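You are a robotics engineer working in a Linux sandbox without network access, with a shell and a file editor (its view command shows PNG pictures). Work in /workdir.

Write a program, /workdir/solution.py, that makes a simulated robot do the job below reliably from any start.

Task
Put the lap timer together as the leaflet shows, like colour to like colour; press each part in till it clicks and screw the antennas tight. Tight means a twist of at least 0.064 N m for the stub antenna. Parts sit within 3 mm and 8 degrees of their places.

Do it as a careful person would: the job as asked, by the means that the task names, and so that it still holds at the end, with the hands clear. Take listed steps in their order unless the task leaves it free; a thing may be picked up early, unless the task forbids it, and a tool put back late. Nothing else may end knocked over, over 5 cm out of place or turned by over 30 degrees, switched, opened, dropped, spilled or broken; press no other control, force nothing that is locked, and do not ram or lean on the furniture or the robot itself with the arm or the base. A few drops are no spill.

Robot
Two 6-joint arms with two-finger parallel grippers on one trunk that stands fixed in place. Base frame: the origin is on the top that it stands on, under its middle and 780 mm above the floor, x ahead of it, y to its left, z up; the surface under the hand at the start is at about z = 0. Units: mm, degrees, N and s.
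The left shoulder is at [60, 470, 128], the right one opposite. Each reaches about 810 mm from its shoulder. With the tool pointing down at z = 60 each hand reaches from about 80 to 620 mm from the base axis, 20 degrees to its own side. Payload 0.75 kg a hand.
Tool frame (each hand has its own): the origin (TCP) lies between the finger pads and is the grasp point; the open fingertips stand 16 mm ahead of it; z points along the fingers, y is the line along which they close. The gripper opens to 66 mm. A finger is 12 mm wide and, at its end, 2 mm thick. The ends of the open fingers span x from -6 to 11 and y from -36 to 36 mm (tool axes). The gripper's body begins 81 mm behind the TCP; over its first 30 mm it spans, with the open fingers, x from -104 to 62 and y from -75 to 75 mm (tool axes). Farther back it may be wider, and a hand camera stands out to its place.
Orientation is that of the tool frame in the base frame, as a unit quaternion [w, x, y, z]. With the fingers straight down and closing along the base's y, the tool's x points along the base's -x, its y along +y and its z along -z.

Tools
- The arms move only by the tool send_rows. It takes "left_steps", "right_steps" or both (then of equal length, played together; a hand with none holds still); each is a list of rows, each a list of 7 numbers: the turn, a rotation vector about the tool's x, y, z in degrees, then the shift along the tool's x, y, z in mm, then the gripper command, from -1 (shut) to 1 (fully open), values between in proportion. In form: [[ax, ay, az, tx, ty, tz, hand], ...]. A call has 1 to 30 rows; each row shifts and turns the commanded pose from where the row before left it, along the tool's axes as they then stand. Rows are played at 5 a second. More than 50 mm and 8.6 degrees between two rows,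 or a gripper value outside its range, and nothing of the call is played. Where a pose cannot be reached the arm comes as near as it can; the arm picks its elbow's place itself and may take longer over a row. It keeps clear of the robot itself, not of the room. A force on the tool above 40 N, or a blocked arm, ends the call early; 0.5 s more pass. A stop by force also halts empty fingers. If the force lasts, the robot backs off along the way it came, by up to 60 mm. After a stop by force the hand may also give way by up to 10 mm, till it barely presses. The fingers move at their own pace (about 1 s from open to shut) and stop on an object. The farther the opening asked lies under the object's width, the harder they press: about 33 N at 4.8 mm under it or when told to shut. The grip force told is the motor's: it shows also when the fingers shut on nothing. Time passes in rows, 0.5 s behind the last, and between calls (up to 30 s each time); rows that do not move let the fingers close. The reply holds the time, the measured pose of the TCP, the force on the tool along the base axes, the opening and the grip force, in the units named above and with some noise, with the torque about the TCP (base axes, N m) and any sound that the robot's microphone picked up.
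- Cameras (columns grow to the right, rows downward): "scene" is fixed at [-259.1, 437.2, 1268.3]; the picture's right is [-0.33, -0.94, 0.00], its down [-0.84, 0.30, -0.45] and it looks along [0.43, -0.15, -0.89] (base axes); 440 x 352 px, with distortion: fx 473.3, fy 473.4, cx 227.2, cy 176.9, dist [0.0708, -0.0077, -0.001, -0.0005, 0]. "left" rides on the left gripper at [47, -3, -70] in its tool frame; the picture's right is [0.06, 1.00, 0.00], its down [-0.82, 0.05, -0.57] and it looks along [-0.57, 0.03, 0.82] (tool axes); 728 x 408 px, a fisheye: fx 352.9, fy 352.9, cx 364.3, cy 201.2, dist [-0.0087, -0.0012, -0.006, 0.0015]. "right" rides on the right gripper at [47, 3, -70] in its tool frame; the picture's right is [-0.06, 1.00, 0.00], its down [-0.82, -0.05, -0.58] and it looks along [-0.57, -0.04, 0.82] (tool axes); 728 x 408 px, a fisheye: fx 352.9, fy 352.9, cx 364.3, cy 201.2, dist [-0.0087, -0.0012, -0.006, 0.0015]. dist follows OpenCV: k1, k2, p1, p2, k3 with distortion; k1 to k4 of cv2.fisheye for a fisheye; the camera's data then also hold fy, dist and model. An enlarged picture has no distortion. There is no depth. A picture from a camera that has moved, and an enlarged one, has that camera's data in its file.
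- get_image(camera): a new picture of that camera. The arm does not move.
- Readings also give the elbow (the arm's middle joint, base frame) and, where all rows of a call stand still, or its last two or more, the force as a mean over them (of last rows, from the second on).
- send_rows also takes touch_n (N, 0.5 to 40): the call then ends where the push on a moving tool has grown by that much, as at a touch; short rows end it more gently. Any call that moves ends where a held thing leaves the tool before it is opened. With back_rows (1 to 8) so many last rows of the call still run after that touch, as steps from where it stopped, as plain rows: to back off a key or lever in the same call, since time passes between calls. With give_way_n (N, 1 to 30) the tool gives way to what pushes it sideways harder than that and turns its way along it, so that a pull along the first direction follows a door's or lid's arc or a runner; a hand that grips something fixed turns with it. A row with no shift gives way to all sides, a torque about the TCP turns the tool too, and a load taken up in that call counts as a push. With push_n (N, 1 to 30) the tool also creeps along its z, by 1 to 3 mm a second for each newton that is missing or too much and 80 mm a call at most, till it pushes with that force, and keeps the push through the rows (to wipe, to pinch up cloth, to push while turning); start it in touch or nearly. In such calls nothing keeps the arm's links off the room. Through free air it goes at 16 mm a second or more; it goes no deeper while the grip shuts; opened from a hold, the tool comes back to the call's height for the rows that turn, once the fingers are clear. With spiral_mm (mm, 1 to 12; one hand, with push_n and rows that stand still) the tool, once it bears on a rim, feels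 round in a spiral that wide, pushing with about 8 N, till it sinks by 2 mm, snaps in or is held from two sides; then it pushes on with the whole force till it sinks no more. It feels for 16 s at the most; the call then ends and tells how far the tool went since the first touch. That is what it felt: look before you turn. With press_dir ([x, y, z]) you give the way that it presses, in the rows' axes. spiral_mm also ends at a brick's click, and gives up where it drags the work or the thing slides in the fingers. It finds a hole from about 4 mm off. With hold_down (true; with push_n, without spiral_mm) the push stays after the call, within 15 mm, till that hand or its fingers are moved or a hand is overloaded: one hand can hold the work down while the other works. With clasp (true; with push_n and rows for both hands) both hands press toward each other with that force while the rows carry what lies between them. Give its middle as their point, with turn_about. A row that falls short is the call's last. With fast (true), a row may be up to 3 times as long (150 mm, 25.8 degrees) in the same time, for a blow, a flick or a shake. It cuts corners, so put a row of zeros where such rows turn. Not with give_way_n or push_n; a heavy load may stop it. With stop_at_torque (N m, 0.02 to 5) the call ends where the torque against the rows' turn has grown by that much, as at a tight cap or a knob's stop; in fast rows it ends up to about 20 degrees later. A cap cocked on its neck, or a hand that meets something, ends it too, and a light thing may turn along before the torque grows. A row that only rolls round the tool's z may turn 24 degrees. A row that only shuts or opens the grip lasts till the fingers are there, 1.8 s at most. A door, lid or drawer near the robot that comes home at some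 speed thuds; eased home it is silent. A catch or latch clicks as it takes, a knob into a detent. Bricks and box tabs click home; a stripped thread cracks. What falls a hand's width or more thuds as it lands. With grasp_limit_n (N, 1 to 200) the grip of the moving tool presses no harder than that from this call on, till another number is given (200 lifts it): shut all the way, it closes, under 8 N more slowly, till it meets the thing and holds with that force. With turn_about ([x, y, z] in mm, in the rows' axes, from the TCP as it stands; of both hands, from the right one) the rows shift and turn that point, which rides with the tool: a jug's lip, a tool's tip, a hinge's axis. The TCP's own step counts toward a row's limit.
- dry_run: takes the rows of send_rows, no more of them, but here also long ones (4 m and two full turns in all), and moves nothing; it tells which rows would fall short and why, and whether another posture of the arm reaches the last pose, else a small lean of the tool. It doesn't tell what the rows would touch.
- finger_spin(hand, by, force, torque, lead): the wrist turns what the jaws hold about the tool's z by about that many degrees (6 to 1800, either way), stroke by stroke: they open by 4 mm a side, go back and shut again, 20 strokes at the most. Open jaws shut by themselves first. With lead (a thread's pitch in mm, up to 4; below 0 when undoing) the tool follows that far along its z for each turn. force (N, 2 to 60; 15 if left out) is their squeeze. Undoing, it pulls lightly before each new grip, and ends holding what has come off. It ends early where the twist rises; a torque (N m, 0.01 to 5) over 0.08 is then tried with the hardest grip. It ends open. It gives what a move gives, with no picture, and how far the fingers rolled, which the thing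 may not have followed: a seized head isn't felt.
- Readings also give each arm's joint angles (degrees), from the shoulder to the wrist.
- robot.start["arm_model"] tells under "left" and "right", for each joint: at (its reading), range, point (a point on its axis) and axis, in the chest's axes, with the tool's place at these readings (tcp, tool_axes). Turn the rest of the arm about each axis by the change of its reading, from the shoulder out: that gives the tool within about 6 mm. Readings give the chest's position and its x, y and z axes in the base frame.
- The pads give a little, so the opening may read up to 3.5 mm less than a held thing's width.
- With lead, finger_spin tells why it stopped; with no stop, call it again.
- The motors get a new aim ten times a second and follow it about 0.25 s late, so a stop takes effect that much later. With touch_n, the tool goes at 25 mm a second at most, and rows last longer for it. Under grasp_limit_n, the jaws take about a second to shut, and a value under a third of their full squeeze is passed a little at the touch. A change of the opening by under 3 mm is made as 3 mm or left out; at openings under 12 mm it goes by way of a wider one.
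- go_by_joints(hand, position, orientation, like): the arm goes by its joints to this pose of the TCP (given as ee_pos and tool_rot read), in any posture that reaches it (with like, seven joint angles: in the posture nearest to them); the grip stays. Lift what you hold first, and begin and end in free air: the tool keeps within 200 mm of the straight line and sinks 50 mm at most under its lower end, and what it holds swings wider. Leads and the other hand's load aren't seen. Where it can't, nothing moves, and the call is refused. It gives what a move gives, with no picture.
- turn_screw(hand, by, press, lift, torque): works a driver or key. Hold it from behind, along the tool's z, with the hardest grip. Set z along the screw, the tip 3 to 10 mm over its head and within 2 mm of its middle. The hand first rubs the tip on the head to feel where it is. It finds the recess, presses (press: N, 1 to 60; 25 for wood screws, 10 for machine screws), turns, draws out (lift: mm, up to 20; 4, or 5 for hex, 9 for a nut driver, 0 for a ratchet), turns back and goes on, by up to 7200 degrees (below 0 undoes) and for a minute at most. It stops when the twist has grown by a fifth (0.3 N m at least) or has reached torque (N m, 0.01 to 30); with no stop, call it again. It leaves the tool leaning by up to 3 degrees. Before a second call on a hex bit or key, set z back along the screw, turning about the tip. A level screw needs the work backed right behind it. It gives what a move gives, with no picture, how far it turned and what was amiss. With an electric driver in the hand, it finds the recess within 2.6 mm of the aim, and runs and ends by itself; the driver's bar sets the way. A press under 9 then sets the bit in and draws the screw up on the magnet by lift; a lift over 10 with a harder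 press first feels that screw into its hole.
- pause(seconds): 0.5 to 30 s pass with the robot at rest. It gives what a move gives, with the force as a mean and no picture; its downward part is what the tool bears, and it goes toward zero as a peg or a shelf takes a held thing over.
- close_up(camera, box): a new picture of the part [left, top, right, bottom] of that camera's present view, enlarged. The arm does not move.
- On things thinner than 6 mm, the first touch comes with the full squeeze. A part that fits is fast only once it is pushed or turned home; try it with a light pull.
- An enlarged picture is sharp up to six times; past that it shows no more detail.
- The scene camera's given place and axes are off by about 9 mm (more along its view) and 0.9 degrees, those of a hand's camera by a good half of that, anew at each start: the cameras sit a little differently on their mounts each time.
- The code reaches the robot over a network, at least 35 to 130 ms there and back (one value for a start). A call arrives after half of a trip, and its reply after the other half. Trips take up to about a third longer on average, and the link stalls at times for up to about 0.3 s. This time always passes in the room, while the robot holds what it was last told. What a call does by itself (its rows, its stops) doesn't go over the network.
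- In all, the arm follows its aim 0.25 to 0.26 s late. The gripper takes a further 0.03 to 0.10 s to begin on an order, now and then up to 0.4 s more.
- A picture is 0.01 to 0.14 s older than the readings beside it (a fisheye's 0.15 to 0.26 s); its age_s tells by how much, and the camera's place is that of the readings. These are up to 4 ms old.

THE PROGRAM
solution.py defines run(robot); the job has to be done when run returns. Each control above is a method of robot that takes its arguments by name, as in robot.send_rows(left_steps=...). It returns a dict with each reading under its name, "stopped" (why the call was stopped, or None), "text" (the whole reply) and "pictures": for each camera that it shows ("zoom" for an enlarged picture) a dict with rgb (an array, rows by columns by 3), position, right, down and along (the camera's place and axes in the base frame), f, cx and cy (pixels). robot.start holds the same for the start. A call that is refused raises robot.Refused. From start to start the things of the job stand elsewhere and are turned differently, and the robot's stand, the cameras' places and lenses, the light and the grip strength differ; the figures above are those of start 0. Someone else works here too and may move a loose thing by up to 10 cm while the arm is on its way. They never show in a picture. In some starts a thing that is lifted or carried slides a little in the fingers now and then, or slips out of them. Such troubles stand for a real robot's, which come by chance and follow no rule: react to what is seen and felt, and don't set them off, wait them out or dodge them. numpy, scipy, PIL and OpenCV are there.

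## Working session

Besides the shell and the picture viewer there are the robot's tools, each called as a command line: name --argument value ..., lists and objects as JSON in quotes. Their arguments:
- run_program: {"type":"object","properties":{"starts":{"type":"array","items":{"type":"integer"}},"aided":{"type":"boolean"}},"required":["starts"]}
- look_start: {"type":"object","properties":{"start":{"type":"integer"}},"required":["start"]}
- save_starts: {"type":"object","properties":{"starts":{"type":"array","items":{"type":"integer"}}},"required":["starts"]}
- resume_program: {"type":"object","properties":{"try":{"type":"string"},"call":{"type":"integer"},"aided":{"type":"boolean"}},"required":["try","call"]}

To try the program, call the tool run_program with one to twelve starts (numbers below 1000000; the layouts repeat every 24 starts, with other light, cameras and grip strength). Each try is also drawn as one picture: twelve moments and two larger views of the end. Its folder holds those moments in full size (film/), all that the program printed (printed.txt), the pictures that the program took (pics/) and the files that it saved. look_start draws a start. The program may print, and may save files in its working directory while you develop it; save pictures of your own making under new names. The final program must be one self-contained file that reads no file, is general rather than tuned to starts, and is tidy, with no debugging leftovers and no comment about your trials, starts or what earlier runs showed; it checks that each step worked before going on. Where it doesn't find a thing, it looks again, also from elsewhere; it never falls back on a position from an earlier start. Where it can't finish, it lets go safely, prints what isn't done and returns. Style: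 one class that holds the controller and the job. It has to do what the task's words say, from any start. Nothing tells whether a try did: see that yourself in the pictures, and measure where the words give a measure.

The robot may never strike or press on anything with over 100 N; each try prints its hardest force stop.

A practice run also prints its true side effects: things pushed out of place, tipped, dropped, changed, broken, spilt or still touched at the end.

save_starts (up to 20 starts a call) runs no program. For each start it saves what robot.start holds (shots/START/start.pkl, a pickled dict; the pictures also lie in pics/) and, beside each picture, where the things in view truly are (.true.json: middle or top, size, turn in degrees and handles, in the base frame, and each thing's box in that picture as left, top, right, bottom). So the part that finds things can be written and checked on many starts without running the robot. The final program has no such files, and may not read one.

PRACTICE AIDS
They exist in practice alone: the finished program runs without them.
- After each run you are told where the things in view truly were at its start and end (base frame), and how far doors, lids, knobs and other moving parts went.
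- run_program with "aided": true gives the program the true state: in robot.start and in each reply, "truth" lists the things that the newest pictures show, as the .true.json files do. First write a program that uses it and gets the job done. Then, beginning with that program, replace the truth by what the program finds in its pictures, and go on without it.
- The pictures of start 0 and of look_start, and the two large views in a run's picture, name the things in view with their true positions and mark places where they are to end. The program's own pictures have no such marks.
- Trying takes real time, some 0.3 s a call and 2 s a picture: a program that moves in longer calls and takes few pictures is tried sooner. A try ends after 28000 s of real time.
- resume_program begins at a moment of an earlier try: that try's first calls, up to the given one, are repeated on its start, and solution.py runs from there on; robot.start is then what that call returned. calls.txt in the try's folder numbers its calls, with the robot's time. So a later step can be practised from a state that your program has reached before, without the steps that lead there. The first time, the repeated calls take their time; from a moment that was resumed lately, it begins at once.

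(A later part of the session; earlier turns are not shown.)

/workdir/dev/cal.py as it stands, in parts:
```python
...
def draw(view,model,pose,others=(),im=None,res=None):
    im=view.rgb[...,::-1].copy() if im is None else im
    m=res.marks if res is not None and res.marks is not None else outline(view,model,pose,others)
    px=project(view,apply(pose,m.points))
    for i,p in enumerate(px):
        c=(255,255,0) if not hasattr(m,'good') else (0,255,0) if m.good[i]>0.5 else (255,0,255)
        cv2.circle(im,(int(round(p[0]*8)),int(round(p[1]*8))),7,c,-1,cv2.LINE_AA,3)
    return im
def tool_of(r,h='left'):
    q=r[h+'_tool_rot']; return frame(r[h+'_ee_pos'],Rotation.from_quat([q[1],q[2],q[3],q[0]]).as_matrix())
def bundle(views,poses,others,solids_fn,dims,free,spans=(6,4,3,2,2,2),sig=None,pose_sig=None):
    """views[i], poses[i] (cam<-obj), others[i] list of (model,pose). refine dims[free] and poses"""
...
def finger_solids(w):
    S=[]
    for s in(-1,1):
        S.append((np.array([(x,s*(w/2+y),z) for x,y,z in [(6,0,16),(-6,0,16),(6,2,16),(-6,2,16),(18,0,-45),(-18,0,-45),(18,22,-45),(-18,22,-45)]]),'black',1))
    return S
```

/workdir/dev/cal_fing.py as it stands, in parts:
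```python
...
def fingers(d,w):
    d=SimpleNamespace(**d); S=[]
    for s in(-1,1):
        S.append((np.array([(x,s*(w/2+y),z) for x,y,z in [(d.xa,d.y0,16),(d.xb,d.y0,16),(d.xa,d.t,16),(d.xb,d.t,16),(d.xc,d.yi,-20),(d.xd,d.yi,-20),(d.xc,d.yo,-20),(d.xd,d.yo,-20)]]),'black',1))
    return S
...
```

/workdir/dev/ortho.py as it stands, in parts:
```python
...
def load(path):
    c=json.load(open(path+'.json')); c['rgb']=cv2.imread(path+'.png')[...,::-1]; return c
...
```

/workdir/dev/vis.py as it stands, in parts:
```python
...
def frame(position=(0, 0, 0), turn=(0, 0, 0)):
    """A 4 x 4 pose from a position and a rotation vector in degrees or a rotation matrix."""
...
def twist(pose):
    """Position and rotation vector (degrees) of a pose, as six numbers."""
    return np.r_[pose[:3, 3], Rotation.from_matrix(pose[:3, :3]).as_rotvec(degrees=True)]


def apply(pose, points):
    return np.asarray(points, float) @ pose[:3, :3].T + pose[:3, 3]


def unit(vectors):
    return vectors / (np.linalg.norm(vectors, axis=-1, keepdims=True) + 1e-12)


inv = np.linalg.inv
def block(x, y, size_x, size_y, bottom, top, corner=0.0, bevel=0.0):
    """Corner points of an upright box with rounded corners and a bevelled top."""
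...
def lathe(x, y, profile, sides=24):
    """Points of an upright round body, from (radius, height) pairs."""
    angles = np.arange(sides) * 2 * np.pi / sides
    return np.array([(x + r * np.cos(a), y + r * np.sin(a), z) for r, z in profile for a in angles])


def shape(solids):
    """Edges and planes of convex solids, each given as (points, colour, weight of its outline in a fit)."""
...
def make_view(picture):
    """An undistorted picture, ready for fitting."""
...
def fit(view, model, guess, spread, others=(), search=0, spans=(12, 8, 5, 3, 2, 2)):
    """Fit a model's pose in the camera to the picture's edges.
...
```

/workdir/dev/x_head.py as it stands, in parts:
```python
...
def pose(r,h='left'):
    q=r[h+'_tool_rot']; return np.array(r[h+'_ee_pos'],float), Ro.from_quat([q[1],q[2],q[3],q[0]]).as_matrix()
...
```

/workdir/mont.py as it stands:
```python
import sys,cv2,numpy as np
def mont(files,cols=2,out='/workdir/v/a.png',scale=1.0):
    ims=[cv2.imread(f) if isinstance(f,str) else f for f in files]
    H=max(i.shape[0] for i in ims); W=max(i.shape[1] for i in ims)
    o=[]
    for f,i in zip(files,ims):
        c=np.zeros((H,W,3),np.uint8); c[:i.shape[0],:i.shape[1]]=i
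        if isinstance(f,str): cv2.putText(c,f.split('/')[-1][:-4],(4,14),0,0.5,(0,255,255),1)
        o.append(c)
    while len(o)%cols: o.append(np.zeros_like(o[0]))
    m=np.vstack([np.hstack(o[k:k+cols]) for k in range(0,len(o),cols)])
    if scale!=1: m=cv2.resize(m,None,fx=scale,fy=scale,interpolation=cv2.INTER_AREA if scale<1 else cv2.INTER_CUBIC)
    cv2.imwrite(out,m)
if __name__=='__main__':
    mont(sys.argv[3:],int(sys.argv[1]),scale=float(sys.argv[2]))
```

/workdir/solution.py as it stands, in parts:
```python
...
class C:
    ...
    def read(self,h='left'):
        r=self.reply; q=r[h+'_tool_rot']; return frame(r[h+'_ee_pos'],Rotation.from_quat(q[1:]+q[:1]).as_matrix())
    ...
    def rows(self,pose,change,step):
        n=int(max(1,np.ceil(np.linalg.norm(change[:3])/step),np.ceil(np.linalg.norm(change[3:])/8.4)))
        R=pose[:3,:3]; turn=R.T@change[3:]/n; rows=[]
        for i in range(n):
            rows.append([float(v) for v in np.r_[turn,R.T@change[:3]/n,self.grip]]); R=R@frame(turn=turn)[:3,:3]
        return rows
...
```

View /workdir/v/a.png

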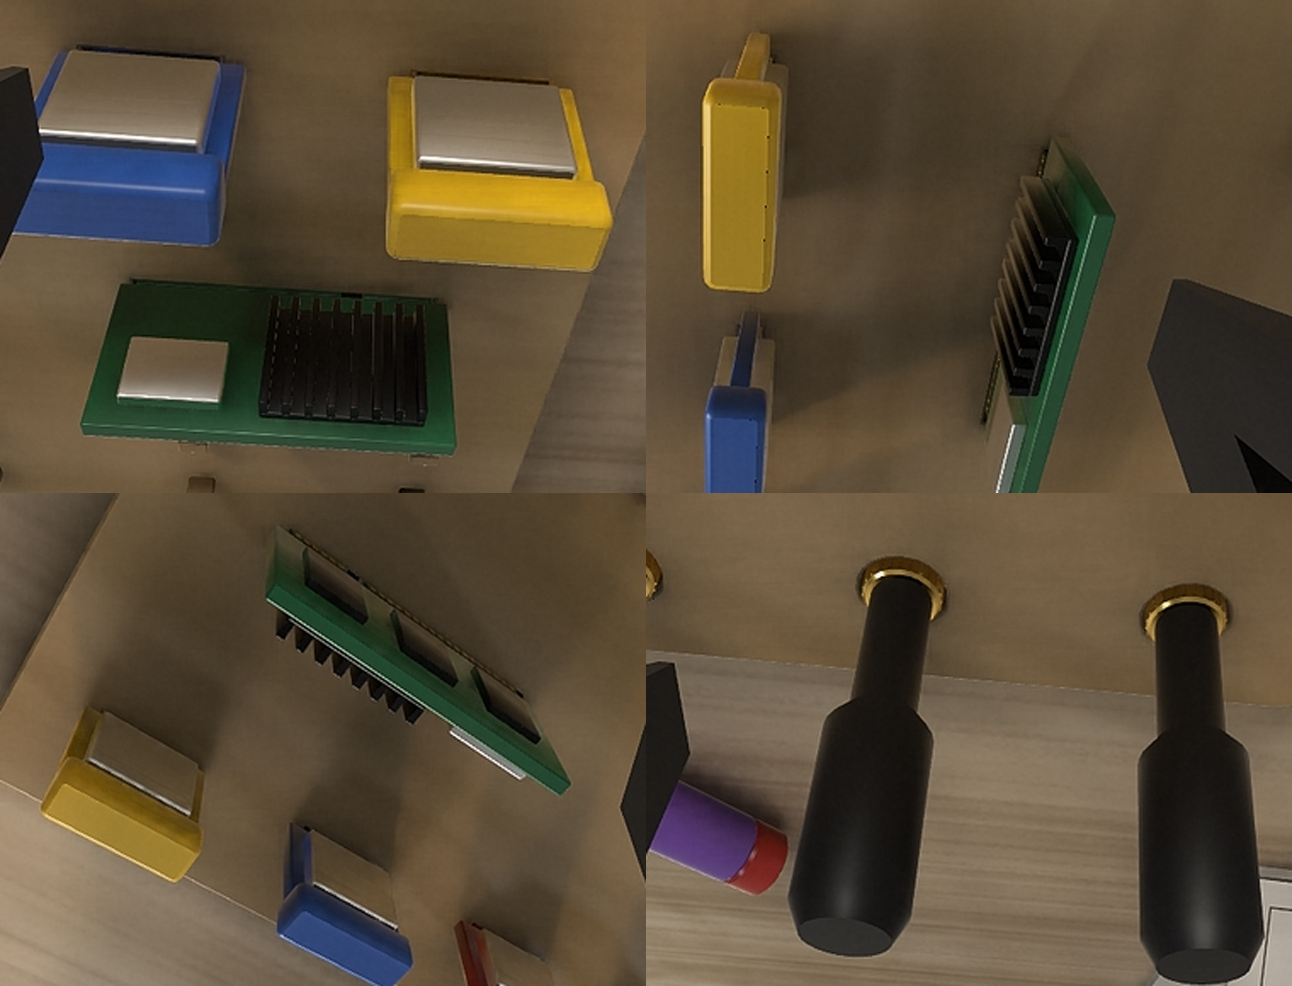

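View /workdir/v/b.png

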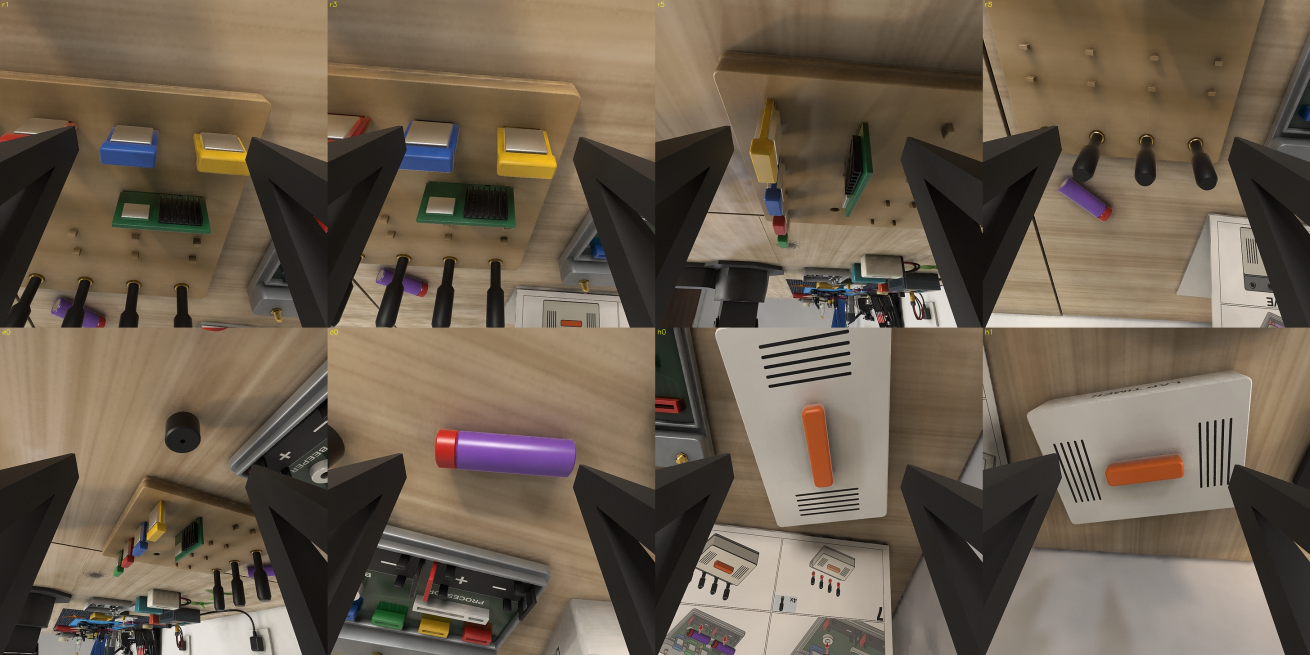

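```bash
cd /workdir/dev && cat > cal_rack.py <<'E'
from cal import *
from mont import mont
def pillow(x,y,sx,sy,bottom,top,r):
    return np.vstack([block(x,y,sx,sy,bottom+r,top,r,r),block(x,y,sx-2*r,sy-2*r,bottom,bottom+0.01)])
D=dict(hw=26,hd=9,hb=36,top=44,r=1.0,bw=24,bd=3,bb=13,sw=18,sd=7,sb=16,st=33,cx=-79,cp=46,
  px=-32,py=42,pw=58,pd=3,pt=43,pb=13,ky0=-1,ky1=25,kz0=18,kz1=39,kd=6,gy0=-24,gy1=-8,gz0=27,gz1=39,gd=3,
  ax=81,ap=46,ar=8,nr=4.5,z1=38,z2=43,z3=70,at=74,tr=6,gr=6,gt=15,rx0=-101,rx1=101,rw=190,rt=13,bx=-32,by=-50,br=4.3)
def card(d,c,x=0,y=0):
    return [(pillow(x,y,d.hd,d.hw,d.hb,d.top,d.r),c,1),(block(x,y,d.bd,d.bw,d.bb,d.hb),c,1),(block(x,y,d.sd,d.sw,d.sb,d.st,0.3,0.3),'silver',0.5)]
def proc(d,x=0,y=0):
    return [(block(x,y,d.pd,d.pw,d.pb,d.pt),'pcb',1),(block(x-d.kd/2,y+(d.ky0+d.ky1)/2,d.kd,d.ky1-d.ky0,d.kz0,d.kz1),'black',0.5),
       (block(x-d.gd/2,y+(d.gy0+d.gy1)/2,d.gd,d.gy1-d.gy0,d.gz0,d.gz1),'silver',0.5)]
def ant(d,x=0,y=0):
    return [(lathe(x,y,[(d.nr,d.z1),(d.ar,d.z2),(d.ar,d.z3),(d.tr,d.at)]),'black',1),(lathe(x,y,[(d.nr,d.gt),(d.nr,d.z1)]),'black',1),(lathe(x,y,[(d.gr,4),(d.gr,d.gt)]),'gold',0.2)]
def rack(d):
    d=SimpleNamespace(**d); S=[(block((d.rx0+d.rx1)/2,0,d.rx1-d.rx0,d.rw,0,d.rt,6,0.8),'rack',0.3),(lathe(d.bx,d.by,[(d.br,d.rt-.02),(d.br,d.rt+.02)]),'hole',0.5)]
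    for i,c in enumerate(['yellow','blue','red','green']):
        S+=card(d,c,d.cx,(1.5-i)*d.cp)+ant(d,d.ax,(1.5-i)*d.ap)
    return S+proc(d,d.px,d.py)
if __name__=='__main__':
    L=[l for l in pickle.load(open('/workdir/runs/007_start3/log.pkl','rb'))['log'] if l[0][0]=='r']
    M=shape(rack(D)); V=[];P=[];O=[];ims=[]
    F=shape(finger_solids(66))
    for n,p,_,r in L:
        v=make_view(p); g=inv(v.told)@frame((272,65,0)); o=[(F,inv(v.told)@tool_of(r))]
        f=fit(v,M,g,[20,20,20,5,5,5],o,search=70)
        print(n,round(f.score,2),f.count,twist(inv(frame((272,65,0)))@v.told@f.pose))
        V.append(v);P.append(f.pose);O.append(o)
    free=[k for k in D if k not in('top','cx','cp')]
    D2,P=bundle(V,P,O,rack,D,free,spans=(10,8,8,6,6,4,4,3,3,2,2,2))
    M=shape(rack(D2))
    for v,p,o in zip(V,P,O): ims.append(draw(v,M,p,o))
    mont([ims[2][200:700,100:650],ims[4][50:550,100:650],ims[6][100:600,100:650],ims[7][100:600,100:650]],2,scale=1.2)
    pickle.dump((D2,P),open('/workdir/dev/rack_cal.pkl','wb'))
E
python3 cal_rack.py
```

```text
r0 0.74 641 [ 1.03  3.6   4.14  1.06  0.09 -1.  ]
r1 0.67 513 [ 0.57  1.9   2.93  0.97  0.3  -0.8 ]
r2 0.68 540 [ 1.11  1.71  3.84  1.26  0.17 -1.02]
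r3 0.67 544 [ 0.99  1.67  3.72  1.24  0.13 -0.99]
r4 0.67 494 [ 1.21  4.25  4.06  0.55  0.26 -1.18]
r5 0.63 448 [-2.41  3.53  1.39  0.55  0.42 -1.61]
r6 0.51 402 [ 3.25  5.19  4.39  1.03  0.17 -0.98]
r7 0.69 611 [-0.15  4.59  3.33  1.09 -0.14 -0.96]
r8 0.75 538 [-1.43  6.01  5.96  1.19  1.31 -1.29]
hw=25.78(0.12), hd=8.68(0.08), hb=34.95(0.24), r=0.98(0.12), bw=25.64(0.12), bd=2.81(0.17), bb=12.87(1.11), sw=19.59(0.20), sd=9.08(0.17), sb=17.20(0.20), st=34.42(0.59), px=-32.08(0.12), py=41.95(0.07), pw=57.69(0.14), pd=2.73(0.18), pt=42.66(0.17), pb=13.05(1.96), ky0=-1.90(0.14), ky1=23.99(0.14), kz0=16.06(0.28), kz1=39.55(0.38), kd=5.75(0.15), gy0=-23.85(0.18), gy1=-8.34(0.21), gz0=27.02(0.30), gz1=38.99(0.54), gd=3.97(0.20), ax=79.52(0.51), ap=45.72(0.11), ar=7.87(0.03), nr=4.84(0.04), z1=38.65(0.42), z2=43.15(0.40), z3=70.65(0.43), at=74.99(0.37), tr=5.95(0.16), gr=6.32(0.17), gt=15.64(0.40), rx0=-99.86(0.09), rx1=99.89(0.59), rw=189.81(0.36), rt=14.12(0.33), bx=-32.27(0.44), by=-48.54(0.57), br=4.60(0.34)
match [0.73 0.77 0.79 0.79 0.51 0.59 0.46 0.94 0.62]
```

View /workdir/v/a.png

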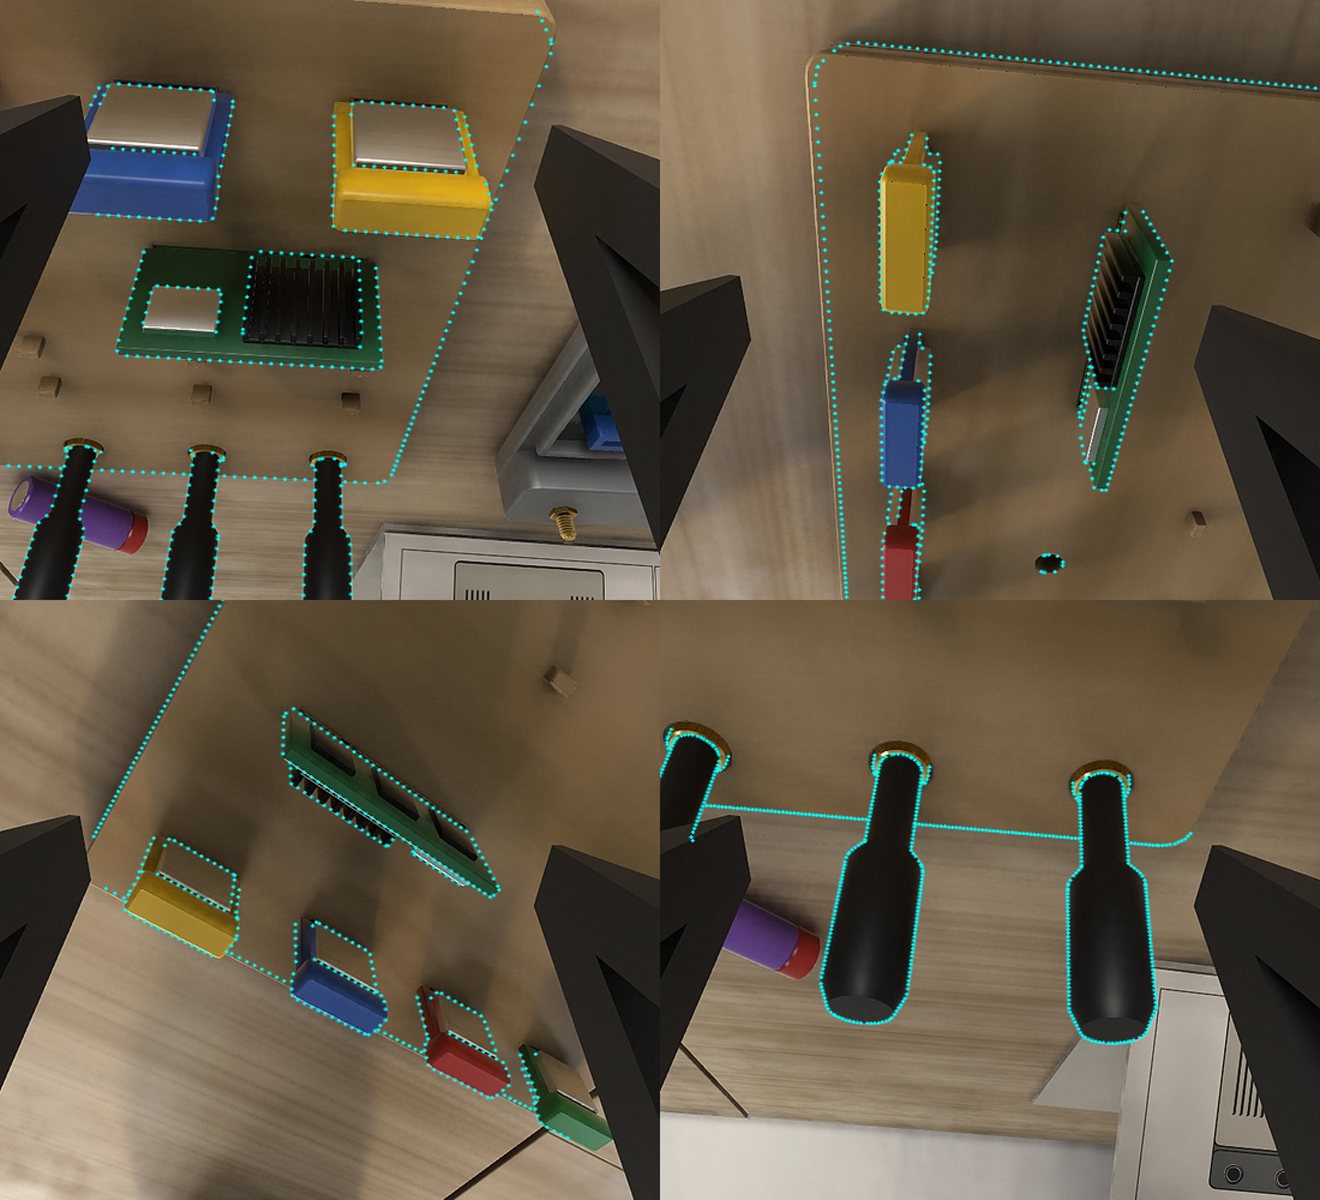

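```bash
cd /workdir/dev && cat > models.py <<'E'


SLOTS = dict(red=57, yellow=19, green=-19, blue=-57)
RACK_CARDS = dict(yellow=69, blue=23, red=-23, green=-69)
POSTS = (66, 22, -22, -66)
HOLDERS = (39, -39)


def moved(solids, pose):
    return [(apply(pose, points), colour, weight) for points, colour, weight in solids]


def finger_solids(width):
    """The two finger ends, in the tool's frame."""
    corners = [(x, y, 16) for x in (6, -4) for y in (-0.1, 1.6)] + [(x, y, -20) for x in (13.1, -17) for y in (3.5, 17.8)]
    far = [(x, y, -50) for x in (19, -28) for y in (6, 31)]
    return [(np.array([(x, side * (width / 2 + y), z) for x, y, z in points]), "black", weight)
            for side in (-1, 1) for points, weight in ((corners, 1), (corners[4:] + far, 0))]


def base_solids():
    """The timer's base; its origin is on the desk under its middle, x towards the antenna posts."""
    solids = [(block(0.5, 0, 148.6, 172, 3, 10, 5, 0.85), "grey", 0.3),
              (block(59.4, 0, 30.8, 172, 10, 26.8, 5, 0.85), "grey", 0.5),
              (block(-18.5, 0, 104, 163, 10, 12.9), "board", 0),
              (block(-14.6, 27, 10.1, 58.6, 12.9, 20.35, 0.4, 0.4), "white", 1),
              (block(-14.6, 19, 3.45, 36.5, 20.33, 20.37), "hole", 1),
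              (block(-14.6, 47, 3.45, 12.5, 20.33, 20.37), "hole", 1),
              (lathe(-13.6, -51, [(10, 12.9), (10, 19.25)]), "white", 1),
              (lathe(-13.6, -51, [(4.35, 19.23), (4.35, 19.27)]), "hole", 1)]
    solids += [(block(x, 0, 2.5, 164, 10, 18), "grey", 0) for x in (-69.75, 32.75)]
    solids += [(block(-18.5, y, 105, 2.5, 10, 18), "grey", 0) for y in (-80.75, 80.75)]
    for colour, y in SLOTS.items():
        solids += [(block(18.4, y, 10.1, 24.5, 12.9, 20.35, 0.4, 0.4), colour, 1),
                   (block(18.4, y, 3.48, 18.5, 20.33, 20.37), "hole", 1)]
    for y in POSTS:
        solids += [(lathe(62.45, y, [(4.7, 26.8), (4.7, 28.45)], 12), "gold", 0.5),
                   (lathe(62.45, y, [(3, 28.45), (3, 35), (2, 36)], 12), "gold", 1)]
    for y in HOLDERS:
        solids += [(block(-51.5, y, 24.8, 71.8, 12.9, 14.55), "black", 0),
                   (block(-51.5, y - 34.5, 24.8, 2.8, 14.55, 28.65, 0.4, 0.4), "red", 1),
                   (block(-51.5, y + 34.5, 24.8, 2.8, 14.55, 28.65), "black", 0)]
        solids += [(block(-51.5, y + at, a, b, 14.55, 14.6), "white", 1)
                   for at, a, b in ((-13.85, 1.8, 8.5), (-13.85, 8.5, 1.8), (14.05, 1.8, 10))]
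    return solids


def rack_solids():
    return [(block(0, 0, 199.7, 189.8, 0, 13.5, 6, 0.8), "rack", 0.3)]


def card_solids(colour):
    """A receiver card; like every part, it has its origin at the end that goes in, and z up."""
    return [(np.vstack([block(0, 0, 8.7, 25.8, 31, 39, 1, 1), block(0, 0, 6.7, 23.8, 30, 31)]), colour, 1),
            (block(0, 0, 2.8, 25.7, 8, 30), colour, 1), (block(0, 0, 9, 19.6, 12.2, 29.4, 0.3, 0.3), "silver", 0.5),
            (block(0, 0, 2.8, 18, 0, 8), "gold", 0)]


def processor_solids():
    return [(block(0, 0, 2.8, 57.7, 8, 37.7), "pcb", 1), (block(-2.9, 11, 5.75, 25.9, 11, 34.5), "black", 0.5),
            (block(-2, -16.1, 4, 15.5, 22, 34), "silver", 0.5),
            (block(0, -8, 2.8, 36, 0, 8), "gold", 0), (block(0, 20, 2.8, 12, 0, 8), "gold", 0)]


def antenna_solids():
    return [(lathe(0, 0, [(4.85, 34), (7.9, 38.5), (7.9, 65.8), (5.95, 70)]), "black", 1),
            (lathe(0, 0, [(4.85, 11), (4.85, 34)]), "black", 1), (lathe(0, 0, [(6.3, 0), (6.3, 11)]), "gold", 0.3)]
E
cat > job0.py <<'E'


JOINTS = [0, 1, 3, 4, 5, 6]
FRICTION = np.array([0.2, 0.45, 0.38, 0.15, 0.2, 0.2])
DOWN = np.diag([-1.0, 1.0, -1.0, 1.0])
NEAR, WIDE = [174, 0, 554, 380], [64, 0, 664, 408]


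def gap(goal, pose):
    """The shift and the turn, in base axes, from one pose to another."""
    return np.r_[goal[:3, 3] - pose[:3, 3], twist(goal @ inv(pose))[3:]]


def spin(degrees):
    return frame(turn=(0, 0, degrees))


def lifted(pose, height):
    return frame((0, 0, height)) @ pose


def wrap(degrees):
    return (degrees + 180) % 360 - 180


def plumb(axis):
    """The shortest turn, as a rotation vector in degrees, from straight up to an axis."""
    return unit(np.cross((0, 0, 1), axis)) * np.degrees(np.arccos(np.clip(axis[2], -1, 1)))


def heading(pose):
    """The turn about the vertical that is left when a pose's z is set upright."""
    return twist(frame(turn=-plumb(pose[:3, 2])) @ pose)[5]


class Job:
    def __init__(self, robot):
        self.robot, self.reply = robot, robot.start
        self.arm = robot.start["arm_model"]["left"]
        self.shoulder = np.array(robot.start["chest position"]) + self.arm["point"][0]
        self.take_readings(robot.start)
        self.nominal = inv(self.read) @ make_view(robot.start["pictures"]["left"]).told
        self.mount = self.nominal
        self.lean, self.rise, self.doubt = np.zeros(3), 0.0, 4.0
        self.slack, self.grip = np.zeros(6), 1.0
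        self.things = {}

    def take_readings(self, reply):
        self.reply = reply
        self.read = frame(reply["left_ee_pos"], Rotation.from_quat(np.roll(reply["left_tool_rot"], -1)).as_matrix())
        self.width = reply["left_width"]

    def bearing(self, pose):
        return np.degrees(np.arctan2(pose[1, 3] - self.shoulder[1], pose[0, 3] - self.shoulder[0]))

    def levelled(self, read):
        lean = frame(turn=apply(spin(self.bearing(read)), self.lean))
        return frame(read[:3, 3] + (0, 0, self.rise), (lean @ read)[:3, :3])

    def as_read(self, pose):
        lean = frame(turn=-apply(spin(self.bearing(pose)), self.lean))
        return frame(pose[:3, 3] - (0, 0, self.rise), (lean @ pose)[:3, :3])

    @property
    def tool(self):
        return self.levelled(self.read)

    def jacobian(self):
        chain, columns = frame(self.reply["chest position"]), []
        for j in JOINTS:
            axis, point = np.array(self.arm["axis"][j]), np.array(self.arm["point"][j])
            now = chain[:3, :3] @ axis
            columns.append(np.r_[np.radians(np.cross(now, self.read[:3, 3] - apply(chain, point))), now])
            chain = chain @ frame(point) @ frame(turn=axis * (self.reply["left_joint angles"][j] - self.arm["at"][j])) @ frame(-point)
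        return np.array(columns).T

    def route(self, start, goal, step):
        """Rows along a straight line, with the wrist turned the way that stays inside its range."""
        ends = [np.r_[p[:3, 3], plumb(-p[:3, 2]), wrap(heading(p @ DOWN) - self.bearing(p))] for p in (start, goal)]
        count = max(1, int(np.ceil(np.linalg.norm(ends[1][:3] - ends[0][:3]) / step)))
        while True:
            poses = [frame(v[:3], v[3:6]) @ spin(v[6] + self.bearing(frame(v[:3]))) @ DOWN for v in np.linspace(*ends, count + 1)]
            steps = np.array([twist(inv(a) @ b) for a, b in zip(poses, poses[1:])])
            if np.linalg.norm(steps[:, 3:], axis=1).max() < 8.5:
                return [[*s[3:], *s[:3], self.grip] for s in steps.tolist()]
            count += 1

    def still(self, count):
        return [[0.0] * 6 + [self.grip]] * count

    def send(self, rows, **options):
        for first in range(0, len(rows), 30):
            self.take_readings(self.robot.send_rows(left_steps=rows[first:first + 30], **options))
            if self.reply["stopped"]:
                self.slack[:] = 0
                return False
        return True

    def move(self, goal, step=40, hold=0, **options):
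        """Go to a pose, with the joints' friction allowed for."""
        start, goal, jacobian = self.read, self.as_read(goal), self.jacobian()
        want = np.linalg.solve(jacobian, gap(goal, start))
        if np.abs(want).max() < 8:
            way = np.sign(want) * (np.abs(want) * np.maximum(np.linalg.norm(jacobian[:3], axis=0), 0.6) > 0.15)
            want = np.abs(way) * (want + way * FRICTION - self.slack)
            change = jacobian @ want
            goal = frame(start[:3, 3] + change[:3], (frame(turn=change[3:]) @ start)[:3, :3])
            before, slack = np.array(self.reply["left_joint angles"])[JOINTS], self.slack.copy()
            if not self.send(self.route(start, goal, step) + self.still(hold), **options):
                return False
            made = np.linalg.solve(jacobian, gap(self.read, start))
            self.slack = np.where(way * made > 0.08, way * FRICTION, np.clip(slack + want - made, -FRICTION, FRICTION))
            return True
        if not self.send(self.route(start, goal, step) + self.still(hold), **options):
            return False
        last = np.linalg.solve(self.jacobian(), gap(goal, start))
        self.slack = np.clip(self.slack + last, -FRICTION, FRICTION)
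        return True

    def settle(self, goal, tolerance=1.0, tries=4, hold=2):
        for _ in range(tries):
            miss = gap(goal, self.tool)
            print("   settle", miss)
            if np.linalg.norm(miss[:3]) < tolerance and np.linalg.norm(miss[3:]) < 1.0:
                break
            self.move(goal, 15, hold)

    def set_grip(self, width, **options):
        self.grip = float(np.clip(width / 33 - 1, -1, 1))
        self.send(self.still(2), **options)

    def look(self, box=NEAR):
        view = make_view(self.robot.close_up(camera="left", box=box)["pictures"]["zoom"])
        self.read = view.told @ inv(self.nominal)
        view.fingers = (shape(finger_solids(self.width)), inv(self.mount))
        return view

    @property
    def camera(self):
        return self.tool @ self.mount

    def calibrate(self, view):
        found = fit(view, view.fingers[0], inv(self.mount), (4, 4, 4, 0.2, 0.2, 0.2), search=45)
        self.mount = inv(found.pose)
        print("mount", found.score, twist(self.mount @ inv(self.nominal)))
        return found

    def spread(self, pose, own):
        """Covariance of a thing's pose in its own axes, with the doubt about the hand's lean and height."""
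        lever = np.zeros((6, 3))
        lever[:3, :2] = np.radians(np.cross(np.eye(3)[:2], pose[:3, 3] - self.tool[:3, 3])).T
        lever[3:5, :2], lever[2, 2] = np.eye(2), 2.0
        lever = np.kron(np.eye(2), pose[:3, :3].T) @ lever * self.doubt
        return lever @ lever.T + np.diag(np.square(own))

    def locate(self, view, solids, pose, others=(), search=40, own=(15, 15, 0.1, 0.05, 0.05, 5)):
        found = fit(view, shape(solids), inv(self.camera) @ pose, self.spread(pose, own), [view.fingers, *others], search)
        seen = self.camera @ found.pose
        self.lean = self.lean - apply(spin(-self.bearing(self.read)), plumb(seen[:3, 2]))
        seen = self.camera @ found.pose
        self.rise -= seen[2, 3]
        self.doubt = 1.0
        found.world = frame((*seen[:2, 3], 0), (0, 0, heading(seen)))
        print("locate %.2f" % found.score, found.count, twist(found.world)[[0, 1, 5]], "lean", self.lean, "rise %.2f" % self.rise)
        return found
E
cat > dbg0.py <<'E'
import pickle
np.set_printoptions(precision=2,suppress=True,linewidth=170)
KNOWN=('time','left_mean','hardest','stops so','left_ee','left_tool','left_force','left_torque','left_width','left_grip','left_joint ','left_elbow','right','chest','left joints allow')
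def extra(r): return [l for l in r['text'].split('\n') if not l.startswith(KNOWN)]
class D(Job):
    log=[]
    def take_readings(self,reply):
        super().take_readings(reply)
        if reply is not self.robot.start and extra(reply): print('   !',extra(reply))
    def look(self,box=NEAR,name=None):
        v=super().look(box); name=name or 'p%03d'%len(self.log)
        cv2.imwrite(name+'.png',v.rgb[...,::-1])
        self.log.append(dict(name=name,rgb=v.rgb,f=v.f,centre=v.centre,told=v.told,read=self.read,tool=self.tool,mount=self.mount,width=self.width,q=self.reply['left_joint angles']))
        return v
    def state(self,t=''):
        r=self.reply; print(t,'t',r['time'],'tool',twist(self.tool@DOWN),'F',r['left_force'],r.get('left_mean force'),'T',r['left_torque'],'w',r['left_width'],r['left_gripper_force'])
    def save(self): pickle.dump(self.log,open('log.pkl','wb'))
def truth(robot,name):
    return [t for t in robot.start['truth'] if t['name']==name]
def at(t): return frame((*t['centre'][:2],0),(0,0,t['yaw']+90))
E
cat > e1.py <<'E'
def run(robot):
    j=D(robot)
    try: go(j,robot)
    finally: j.save()
def go(j,robot):
    print([t['name'] for t in robot.start['truth']])
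    base=at(truth(robot,'timer base')[0]); rack=at(truth(robot,'timer parts rack')[0])
    j.move(base@frame((-60,0,110))@DOWN,hold=2)
    v=j.look(); j.calibrate(v); v.fingers=(v.fingers[0],inv(j.mount))
    base=j.locate(v,base_solids(),base,search=70).world
    parts={c:(card_solids(c),frame((-79,y,5))) for c,y in RACK_CARDS.items()}
    parts['proc']=(processor_solids(),frame((-32,42,5)))
    for y in (69,23,-23,-69): parts[y]=(antenna_solids(),frame((79.5,y,4.5)))
    seated=[]
    for c in ['yellow','red']:
        RS=rack_solids()+[s for S,p in parts.values() for s in moved(S,p)]
        S,p=parts.pop(c); hold=frame((0,0,39+4))@DOWN
        j.grip=42/33-1
        j.move(lifted(rack@p@hold,50),hold=2)
        rack=j.locate(j.look(),RS,rack,search=60).world
        j.move(lifted(rack@p@hold,20),hold=2)
        rack=j.locate(j.look(),RS,rack,search=20).world
        j.move(lifted(rack@p@hold,6),step=10); j.settle(rack@p@hold,0.8)
        v=j.look(); rack=j.locate(v,RS,rack,search=0).world
        print('grasp miss',gap(rack@p@hold,j.tool))
        j.set_grip(0); j.send(j.still(3)); j.state('gripped')
        j.look()
        j.move(lifted(j.tool,25),step=8); j.state('up')
        j.move(lifted(j.tool,50),hold=2); j.state('up2')
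        v=j.look(); M=shape(S)
        f=fit(v,M,inv(j.mount)@inv(hold),(1.5,1,1.5,2,4,3),[v.fingers],search=20); held=j.mount@f.pose; print('held',f.score,twist(hold@held))
        seat=frame((18.4,SLOTS[c],20.35))
        for h in (30,12,5,2.5):
            j.move(lifted(base@seat@inv(held),h),step=40 if h==30 else 10,hold=2)
            v=j.look()
            f=fit(v,M,inv(j.mount)@held,(1.5,1,1.5,2,4,3),[v.fingers,(shape(base_solids()+seated),inv(j.camera)@base)]); held=j.mount@f.pose; print('held',f.score,twist(hold@held))
            base=j.locate(v,base_solids()+seated,base,[(M,f.pose)],search=30 if h==30 else 0).world
            print(h,'tip',twist(inv(base@seat)@j.tool@held))
        j.state('before')
        j.send(j.still(10),push_n=15,spiral_mm=3); j.state('pushed'); print(j.reply['text'])
        print('tip',twist(inv(base@seat)@j.tool@held))
        v=j.look()
        f=fit(v,M,inv(j.mount)@held,(1.5,1,1.5,2,4,3),[v.fingers,(shape(base_solids()+seated),inv(j.camera)@base)]); held=j.mount@f.pose; print('held',f.score,twist(hold@held))
        base=j.locate(v,base_solids()+seated,base,[(M,f.pose)],search=15).world
        print('tip',twist(inv(base@seat)@j.tool@held))
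        j.set_grip(31); j.state('open'); j.move(lifted(j.tool,20),step=8); j.move(lifted(j.tool,40),hold=2); j.look()
        seated+=moved(S,lifted(seat,-8))
E
cat vis.py models.py job0.py dbg0.py e1.py > ../solution.py
```

```text
(no output)
```

run_program --starts '[3]' --aided true

```text
start 3: the program ran to its end; ended at 61 s after 60 calls; force stops 0; side effects: none; picture: runs/011_start3/film.png
truly, at the start (base frame, mm): red receiver card middle [193.0, 42.0, 24.0], turned -90.0 degrees; yellow receiver card middle [193.0, 134.0, 24.0], turned -90.0 degrees; green receiver card middle [193.0, -4.0, 24.0], turned -90.0 degrees; blue receiver card middle [193.0, 88.0, 24.0], turned -90.0 degrees; processor card middle [238.0, 107.0, 24.0], turned -90.0 degrees; round beeper middle [173.0, 225.0, 11.0], turned -142.0 degrees; purple cell middle [436.0, 25.0, 9.0], turned 46.0 degrees; purple cell middle [149.0, 311.0, 9.0], turned -76.0 degrees; timer hood middle [327.0, 485.0, 32.0], turned -167.0 degrees; stub antenna middle [353.0, 134.0, 39.0], turned -90.0 degrees; stub antenna middle [353.0, 88.0, 39.0], turned -90.0 degrees; stub antenna middle [353.0, 42.0, 39.0], turned -90.0 degrees; stub antenna middle [353.0, -4.0, 39.0], turned -90.0 degrees; timer parts rack middle [272.0, 65.0, 10.0], turned -90.0 degrees; timer base middle [297.0, 290.0, 18.0], turned -90.0 degrees; flight battery middle [367.0, -250.0, 19.0], turned -90.0 degrees
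truly, at the end (base frame, mm): red receiver card middle [316.0, 347.0, 31.0], turned -91.0 degrees; yellow receiver card middle [315.0, 309.0, 31.0], turned -90.0 degrees; green receiver card middle [192.0, -2.0, 24.0], turned -90.0 degrees; blue receiver card middle [193.0, 90.0, 24.0], turned -90.0 degrees; processor card middle [239.0, 109.0, 24.0], turned -91.0 degrees; round beeper middle [173.0, 225.0, 11.0], turned -142.0 degrees; purple cell middle [436.0, 25.0, 9.0], turned 46.0 degrees; purple cell middle [149.0, 311.0, 9.0], turned -76.0 degrees; timer hood middle [327.0, 485.0, 32.0], turned -167.0 degrees; stub antenna middle [353.0, 135.0, 39.0], turned -91.0 degrees; stub antenna middle [353.0, 89.0, 39.0], turned -91.0 degrees; stub antenna middle [352.0, 43.0, 39.0], turned -91.0 degrees; stub antenna middle [352.0, -3.0, 39.0], turned -91.0 degrees; timer base middle [297.0, 290.0, 18.0], turned -90.0 degrees; timer leaflet middle [560.0, 374.0, 133.0], turned -94.0 degrees; timer parts rack middle [271.0, 67.0, 10.0], turned -91.0 degrees
1.26] lean [-0.43 -1.03  0.  ] rise -2.59
30 tip [ 2.95 -6.93 34.99 -1.87  0.62  0.3 ]
held 0.6477215544464499 [ 0.54  0.71  3.98  0.1  -0.69  0.48]
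locate 0.85 480 [297.51 292.58  -1.28] lean [-0.43 -1.02  0.  ] rise -2.72
12 tip [-0.23 -1.05 13.36  0.15 -0.51 -0.24]
held 0.6569399873183973 [ 0.46  0.85  4.25  1.01 -0.86  0.88]
locate 0.84 446 [297.67 292.57  -1.26] lean [-0.51 -1.01  0.  ] rise -2.83
5 tip [-0.6  -0.36  5.64  0.86 -0.19  0.32]
held 0.6487178857007307 [ 0.43  0.98  4.41  1.27 -0.98  1.03]
locate 0.82 443 [297.59 292.49  -1.27] lean [-0.52 -0.94  0.  ] rise -2.89
2.5 tip [ 0.22  0.46  2.96  0.1  -0.22  0.17]
before t 53.6 tool [317.55 349.34  61.92  -1.16   0.77  -2.14] F [-0.3, 0.2, 1.8] [0.04, -0.22, 2.56] T [0.07, -0.03, -0.05] w 24.8 32.6
   ! ['the left tool went since the first touch: [1.5, -0.5, -4.7]', 'heard: snap', 'stopped in row 10 (left hand): it sank and bears again, or is held from two sides; the commanded pose is now the measured one']
pushed t 57.2 tool [318.4  349.2   53.01  -1.32   0.84  -2.19] F [-0.5, 0.0, 3.9] [-3.31, 0.94, 10.74] T [0.21, -0.11, 0.0] w 24.8 33.6
time: 57.2
left_ee_pos: [318.4, 349.2, 55.9]
left_tool_rot: [-0.013, 0.019, 1.0, -0.004]
left_force: [-0.5, 0.0, 3.9]
left_mean force: [-3.31, 0.94, 10.74]
left_torque: [0.21, -0.11, 0.0]
left_width: 24.8
left_gripper_force: 33.6
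left_joint angles: [24.4, -2.6, 0.0, 128.3, 1.2, 55.6, 21.4]
left_elbow: [102.0, 451.0, 429.8]
right_ee_pos: [287.2, -29.8, 255.9]
right_tool_rot: [-0.004, -0.002, 1.0, -0.005]
right_force: [0.4, 0.9, -0.4]
right_mean force: [0.37, 0.64, 0.39]
right_torque: [-0.04, 0.02, -0.02]
right_width: 66.0
right_gripper_force: 0.1
right_joint angles: [62.6, 35.3, 0.0, 31.7, 0.3, 113.8, 62.4]
right_elbow: [162.0, -273.1, 337.9]
left joints allow a turn about the tool's z of: [190.0, -150.0]
the left tool went since the first touch: [1.5, -0.5, -4.7]
chest position: [0.0, 0.1, 128.1]
chest axes: [[1.0, 0.0, 0.0001], [0.0, 1.0, 0.0001], [-0.0001, -0.0001, 1.0]]
heard: snap
stopped in row 10 (left hand): it sank and bears again, or is held from two sides; the commanded pose is now the measured one
tip [ 1.03  0.24 -5.94 -0.05 -0.15  0.12]
held 0.5629209788429853 [-1.37  1.42  4.27  2.03  1.85  0.78]
locate 0.83 411 [297.56 292.6   -1.36] lean [-0.35 -0.99  0.  ] rise -2.99
tip [-0.41  0.35 -5.96  0.78  2.47 -0.12]
open t 58.7 tool [318.5  349.7   53.01  -0.96   0.61  -2.07] F [-1.0, -0.1, -1.6] [-1.24, 0.5, -0.03] T [-0.13, -0.17, 0.02] w 30.8 0.0
```

```bash
cd /workdir && grep -v '^left\|^right\|^chest' runs/011_start3/printed.txt | head -70; cd runs/011_start3; ls; cd ../..; R=runs/011_start3; python3 mont.py 3 0.6 $R/p003.png $R/p005.png $R/p007.png $R/p009.png $R/p010.png $R/p011.png
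```

```text
['red receiver card', 'yellow receiver card', 'green receiver card', 'blue receiver card', 'processor card', 'round beeper', 'purple cell', 'purple cell', 'timer hood', 'stub antenna', 'stub antenna', 'stub antenna', 'stub antenna', 'timer parts rack', 'timer base', 'flight battery']
mount 0.5077141221019464 [-2.53  1.6   1.65 -0.05 -0.02  0.06]
locate 0.89 720 [299.79 292.19  -1.19] lean [-0.29 -1.17  0.  ] rise -2.84
locate 0.76 500 [274.96  66.61  -1.09] lean [-0.45 -1.07  0.  ] rise -3.40
locate 0.76 479 [274.81  66.74  -1.16] lean [-0.27 -1.16  0.  ] rise -3.62
   settle [ 1.92  1.63 -5.88 -0.09 -0.03  0.22]
   settle [-1.38 -0.57  0.32  0.02 -0.03 -0.13]
   settle [ 0.42  0.03  0.52  0.02 -0.14  0.1 ]
locate 0.74 477 [274.56  66.38  -1.21] lean [-0.33 -1.44  0.  ] rise -3.94
grasp miss [0.03 0.13 0.52 0.39 0.03 0.02]
gripped t 12.2 tool [195.8  136.4   48.76  -0.31  -0.03  -1.26] F [-0.7, 1.0, -0.8] [0.29, -0.61, 0.22] T [-0.16, 0.0, 0.01] w 24.8 32.8
up t 13.8 tool [196.   136.9   70.46   0.03  -0.14  -1.26] F [0.7, 0.1, -2.8] None T [-0.17, -0.08, 0.04] w 24.8 33.3
up2 t 15.4 tool [195.6  136.8  120.66   0.03  -0.14  -1.26] F [1.0, 0.3, -3.5] [0.42, -0.42, -3.74] T [-0.2, -0.08, -0.02] w 24.8 33.3
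held 0.7106322768975912 [ 0.01  0.62  0.29 -1.12 -0.11 -0.87]
held 0.7028701517570046 [-0.28  0.65  0.91 -1.15 -0.04 -0.72]
locate 0.94 529 [298.6  293.14  -1.21] lean [-0.42 -1.13  0.  ] rise -3.19
30 tip [ 0.4  -6.95 35.86 -1.32  0.48 -0.17]
held 0.7695709706785245 [-0.24  0.71  0.97 -0.89 -0.18 -0.56]
locate 0.95 465 [298.69 292.88  -1.21] lean [-0.56 -1.11  0.  ] rise -3.05
12 tip [-2.21  0.88 11.71 -0.35  0.08  0.47]
held 0.7765599747000006 [-0.25  0.76  0.89 -0.69 -0.06 -0.46]
locate 0.94 505 [298.33 292.72  -1.23] lean [-0.61 -1.09  0.  ] rise -2.65
5 tip [-0.55  1.38  4.67  0.48  0.43  0.4 ]
held 0.7910224363171475 [-0.24  0.79  0.87 -0.61 -0.06 -0.39]
locate 0.94 504 [298.39 293.07  -1.22] lean [-0.62 -1.03  0.  ] rise -3.15
2.5 tip [ 0.49 -0.    2.3   0.32  0.09  0.13]
before t 22.4 tool [318.01 310.18  64.77   0.94   0.14  -0.7 ] F [1.4, -0.8, 2.4] [1.22, -0.45, 2.4] T [0.19, 0.15, -0.03] w 24.8 33.2
   ! ['the left tool went since the first touch: [0.3, 0.2, -5.2]', 'heard: snap', 'stopped in row 10 (left hand): it sank and bears again, or is held from two sides; the commanded pose is now the measured one']
pushed t 26.5 tool [318.4  310.2   55.25   0.65  -0.33  -0.8 ] F [0.9, 0.8, 4.1] [-0.25, 0.79, 10.29] T [-0.06, -0.06, -0.04] w 24.8 32.7
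time: 26.5
the left tool went since the first touch: [0.3, 0.2, -5.2]
heard: snap
stopped in row 10 (left hand): it sank and bears again, or is held from two sides; the commanded pose is now the measured one
tip [ 1.23 -0.17 -7.23  0.05 -0.38  0.04]
held 0.8286342354653445 [-1.58  0.85  0.31 -0.2   2.64  0.04]
locate 0.93 477 [298.56 292.88  -1.2 ] lean [-0.61 -1.15  0.  ] rise -2.81
tip [-0.29 -0.14 -7.45  0.25  2.15  0.43]
open t 27.9 tool [318.3  310.1   55.59   0.49  -0.44  -0.8 ] F [2.0, -1.4, 0.3] [1.5, -0.77, 1.0] T [0.13, 0.11, -0.04] w 30.8 0.1
locate 0.87 495 [276.71  67.41  -1.14] lean [-0.5 -1.1  0. ] rise -3.79
locate 0.80 419 [276.4   67.15  -1.17] lean [-0.31 -1.22  0.  ] rise -3.91
   settle [ 1.15  0.17 -6.49 -0.12 -0.02  0.32]
   settle [-0.65 -0.03  0.71 -0.   -0.14 -0.03]
   settle [ 1.65 -0.43  1.61 -0.23  0.09  0.32]
   settle [-1.45  0.57 -0.59  0.11 -0.25 -0.25]
locate 0.79 356 [276.29  66.89  -1.21] lean [-0.27 -1.25  0.  ] rise -4.21
grasp miss [ 1.   -0.34  1.54 -0.01  0.08  0.08]
gripped t 43.1 tool [195.6   45.8   46.09   0.11  -0.26  -1.83] F [1.8, -2.8, 0.6] [1.35, -3.11, -0.01] T [-0.07, 0.02, -0.03] w 24.8 33.1
up t 44.7 tool [195.9   45.7   69.29   0.68  -0.03  -1.49] F [0.7, -1.8, -4.0] None T [-0.1, -0.08, -0.03] w 24.8 33.0
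up2 t 46.1 tool [195.3   46.7  117.29   0.91   0.21  -1.15] F [0.4, 1.1, -7.5] [0.52, 0.24, -5.61] T [-0.23, 0.15, 0.05] w 24.8 33.2
held 0.5474781988165579 [ 1.49  0.59  1.4  -0.43 -0.23  0.08]
held 0.6014241979297269 [ 0.82  0.77  2.92 -0.21 -0.01  0.81]
locate 0.83 494 [297.31 292.99  -1.26] lean [-0.43 -1.03  0.  ] rise -2.59
30 tip [ 2.95 -6.93 34.99 -1.87  0.62  0.3 ]
held 0.6477215544464499 [ 0.54  0.71  3.98  0.1  -0.69  0.48]
locate 0.85 480 [297.51 292.58  -1.28] lean [-0.43 -1.02  0.  ] rise -2.72
12 tip [-0.23 -1.05 13.36  0.15 -0.51 -0.24]
held 0.6569399873183973 [ 0.46  0.85  4.25  1.01 -0.86  0.88]
locate 0.84 446 [297.67 292.57  -1.26] lean [-0.51 -1.01  0.  ] rise -2.83
5 tip [-0.6  -0.36  5.64  0.86 -0.19  0.32]
held 0.6487178857007307 [ 0.43  0.98  4.41  1.27 -0.98  1.03]
locate 0.82 443 [297.59 292.49  -1.27] lean [-0.52 -0.94  0.  ] rise -2.89
2.5 tip [ 0.22  0.46  2.96  0.1  -0.22  0.17]
before t 53.6 tool [317.55 349.34  61.92  -1.16   0.77  -2.14] F [-0.3, 0.2, 1.8] [0.04, -0.22, 2.56] T [0.07, -0.03, -0.05] w 24.8 32.6
   ! ['the left tool went since the first touch: [1.5, -0.5, -4.7]', 'heard: snap', 'stopped in row 10 (left hand): it sank and bears again, or is held from two sides; the commanded pose is now the measured one']
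pushed t 57.2 tool [318.4  349.2   53.01  -1.32   0.84  -2.19] F [-0.5, 0.0, 3.9] [-3.31, 0.94, 10.74] T [0.21, -0.11, 0.0] w 24.8 33.6
time: 57.2
the left tool went since the first touch: [1.5, -0.5, -4.7]
heard: snap
stopped in row 10 (left hand): it sank and bears again, or is held from two sides; the commanded pose is now the measured one
tip [ 1.03  0.24 -5.94 -0.05 -0.15  0.12]
calls.txt
film
film.png
log.pkl
p000.png
p001.png
p002.png
p003.png
p004.png
p005.png
p006.png
p007.png
p008.png
p009.png
p010.png
p011.png
p012.png
p013.png
p014.png
p015.png
p016.png
p017.png
p018.png
p019.png
p020.png
p021.png
p022.png
pics
printed.txt
solution.py
```

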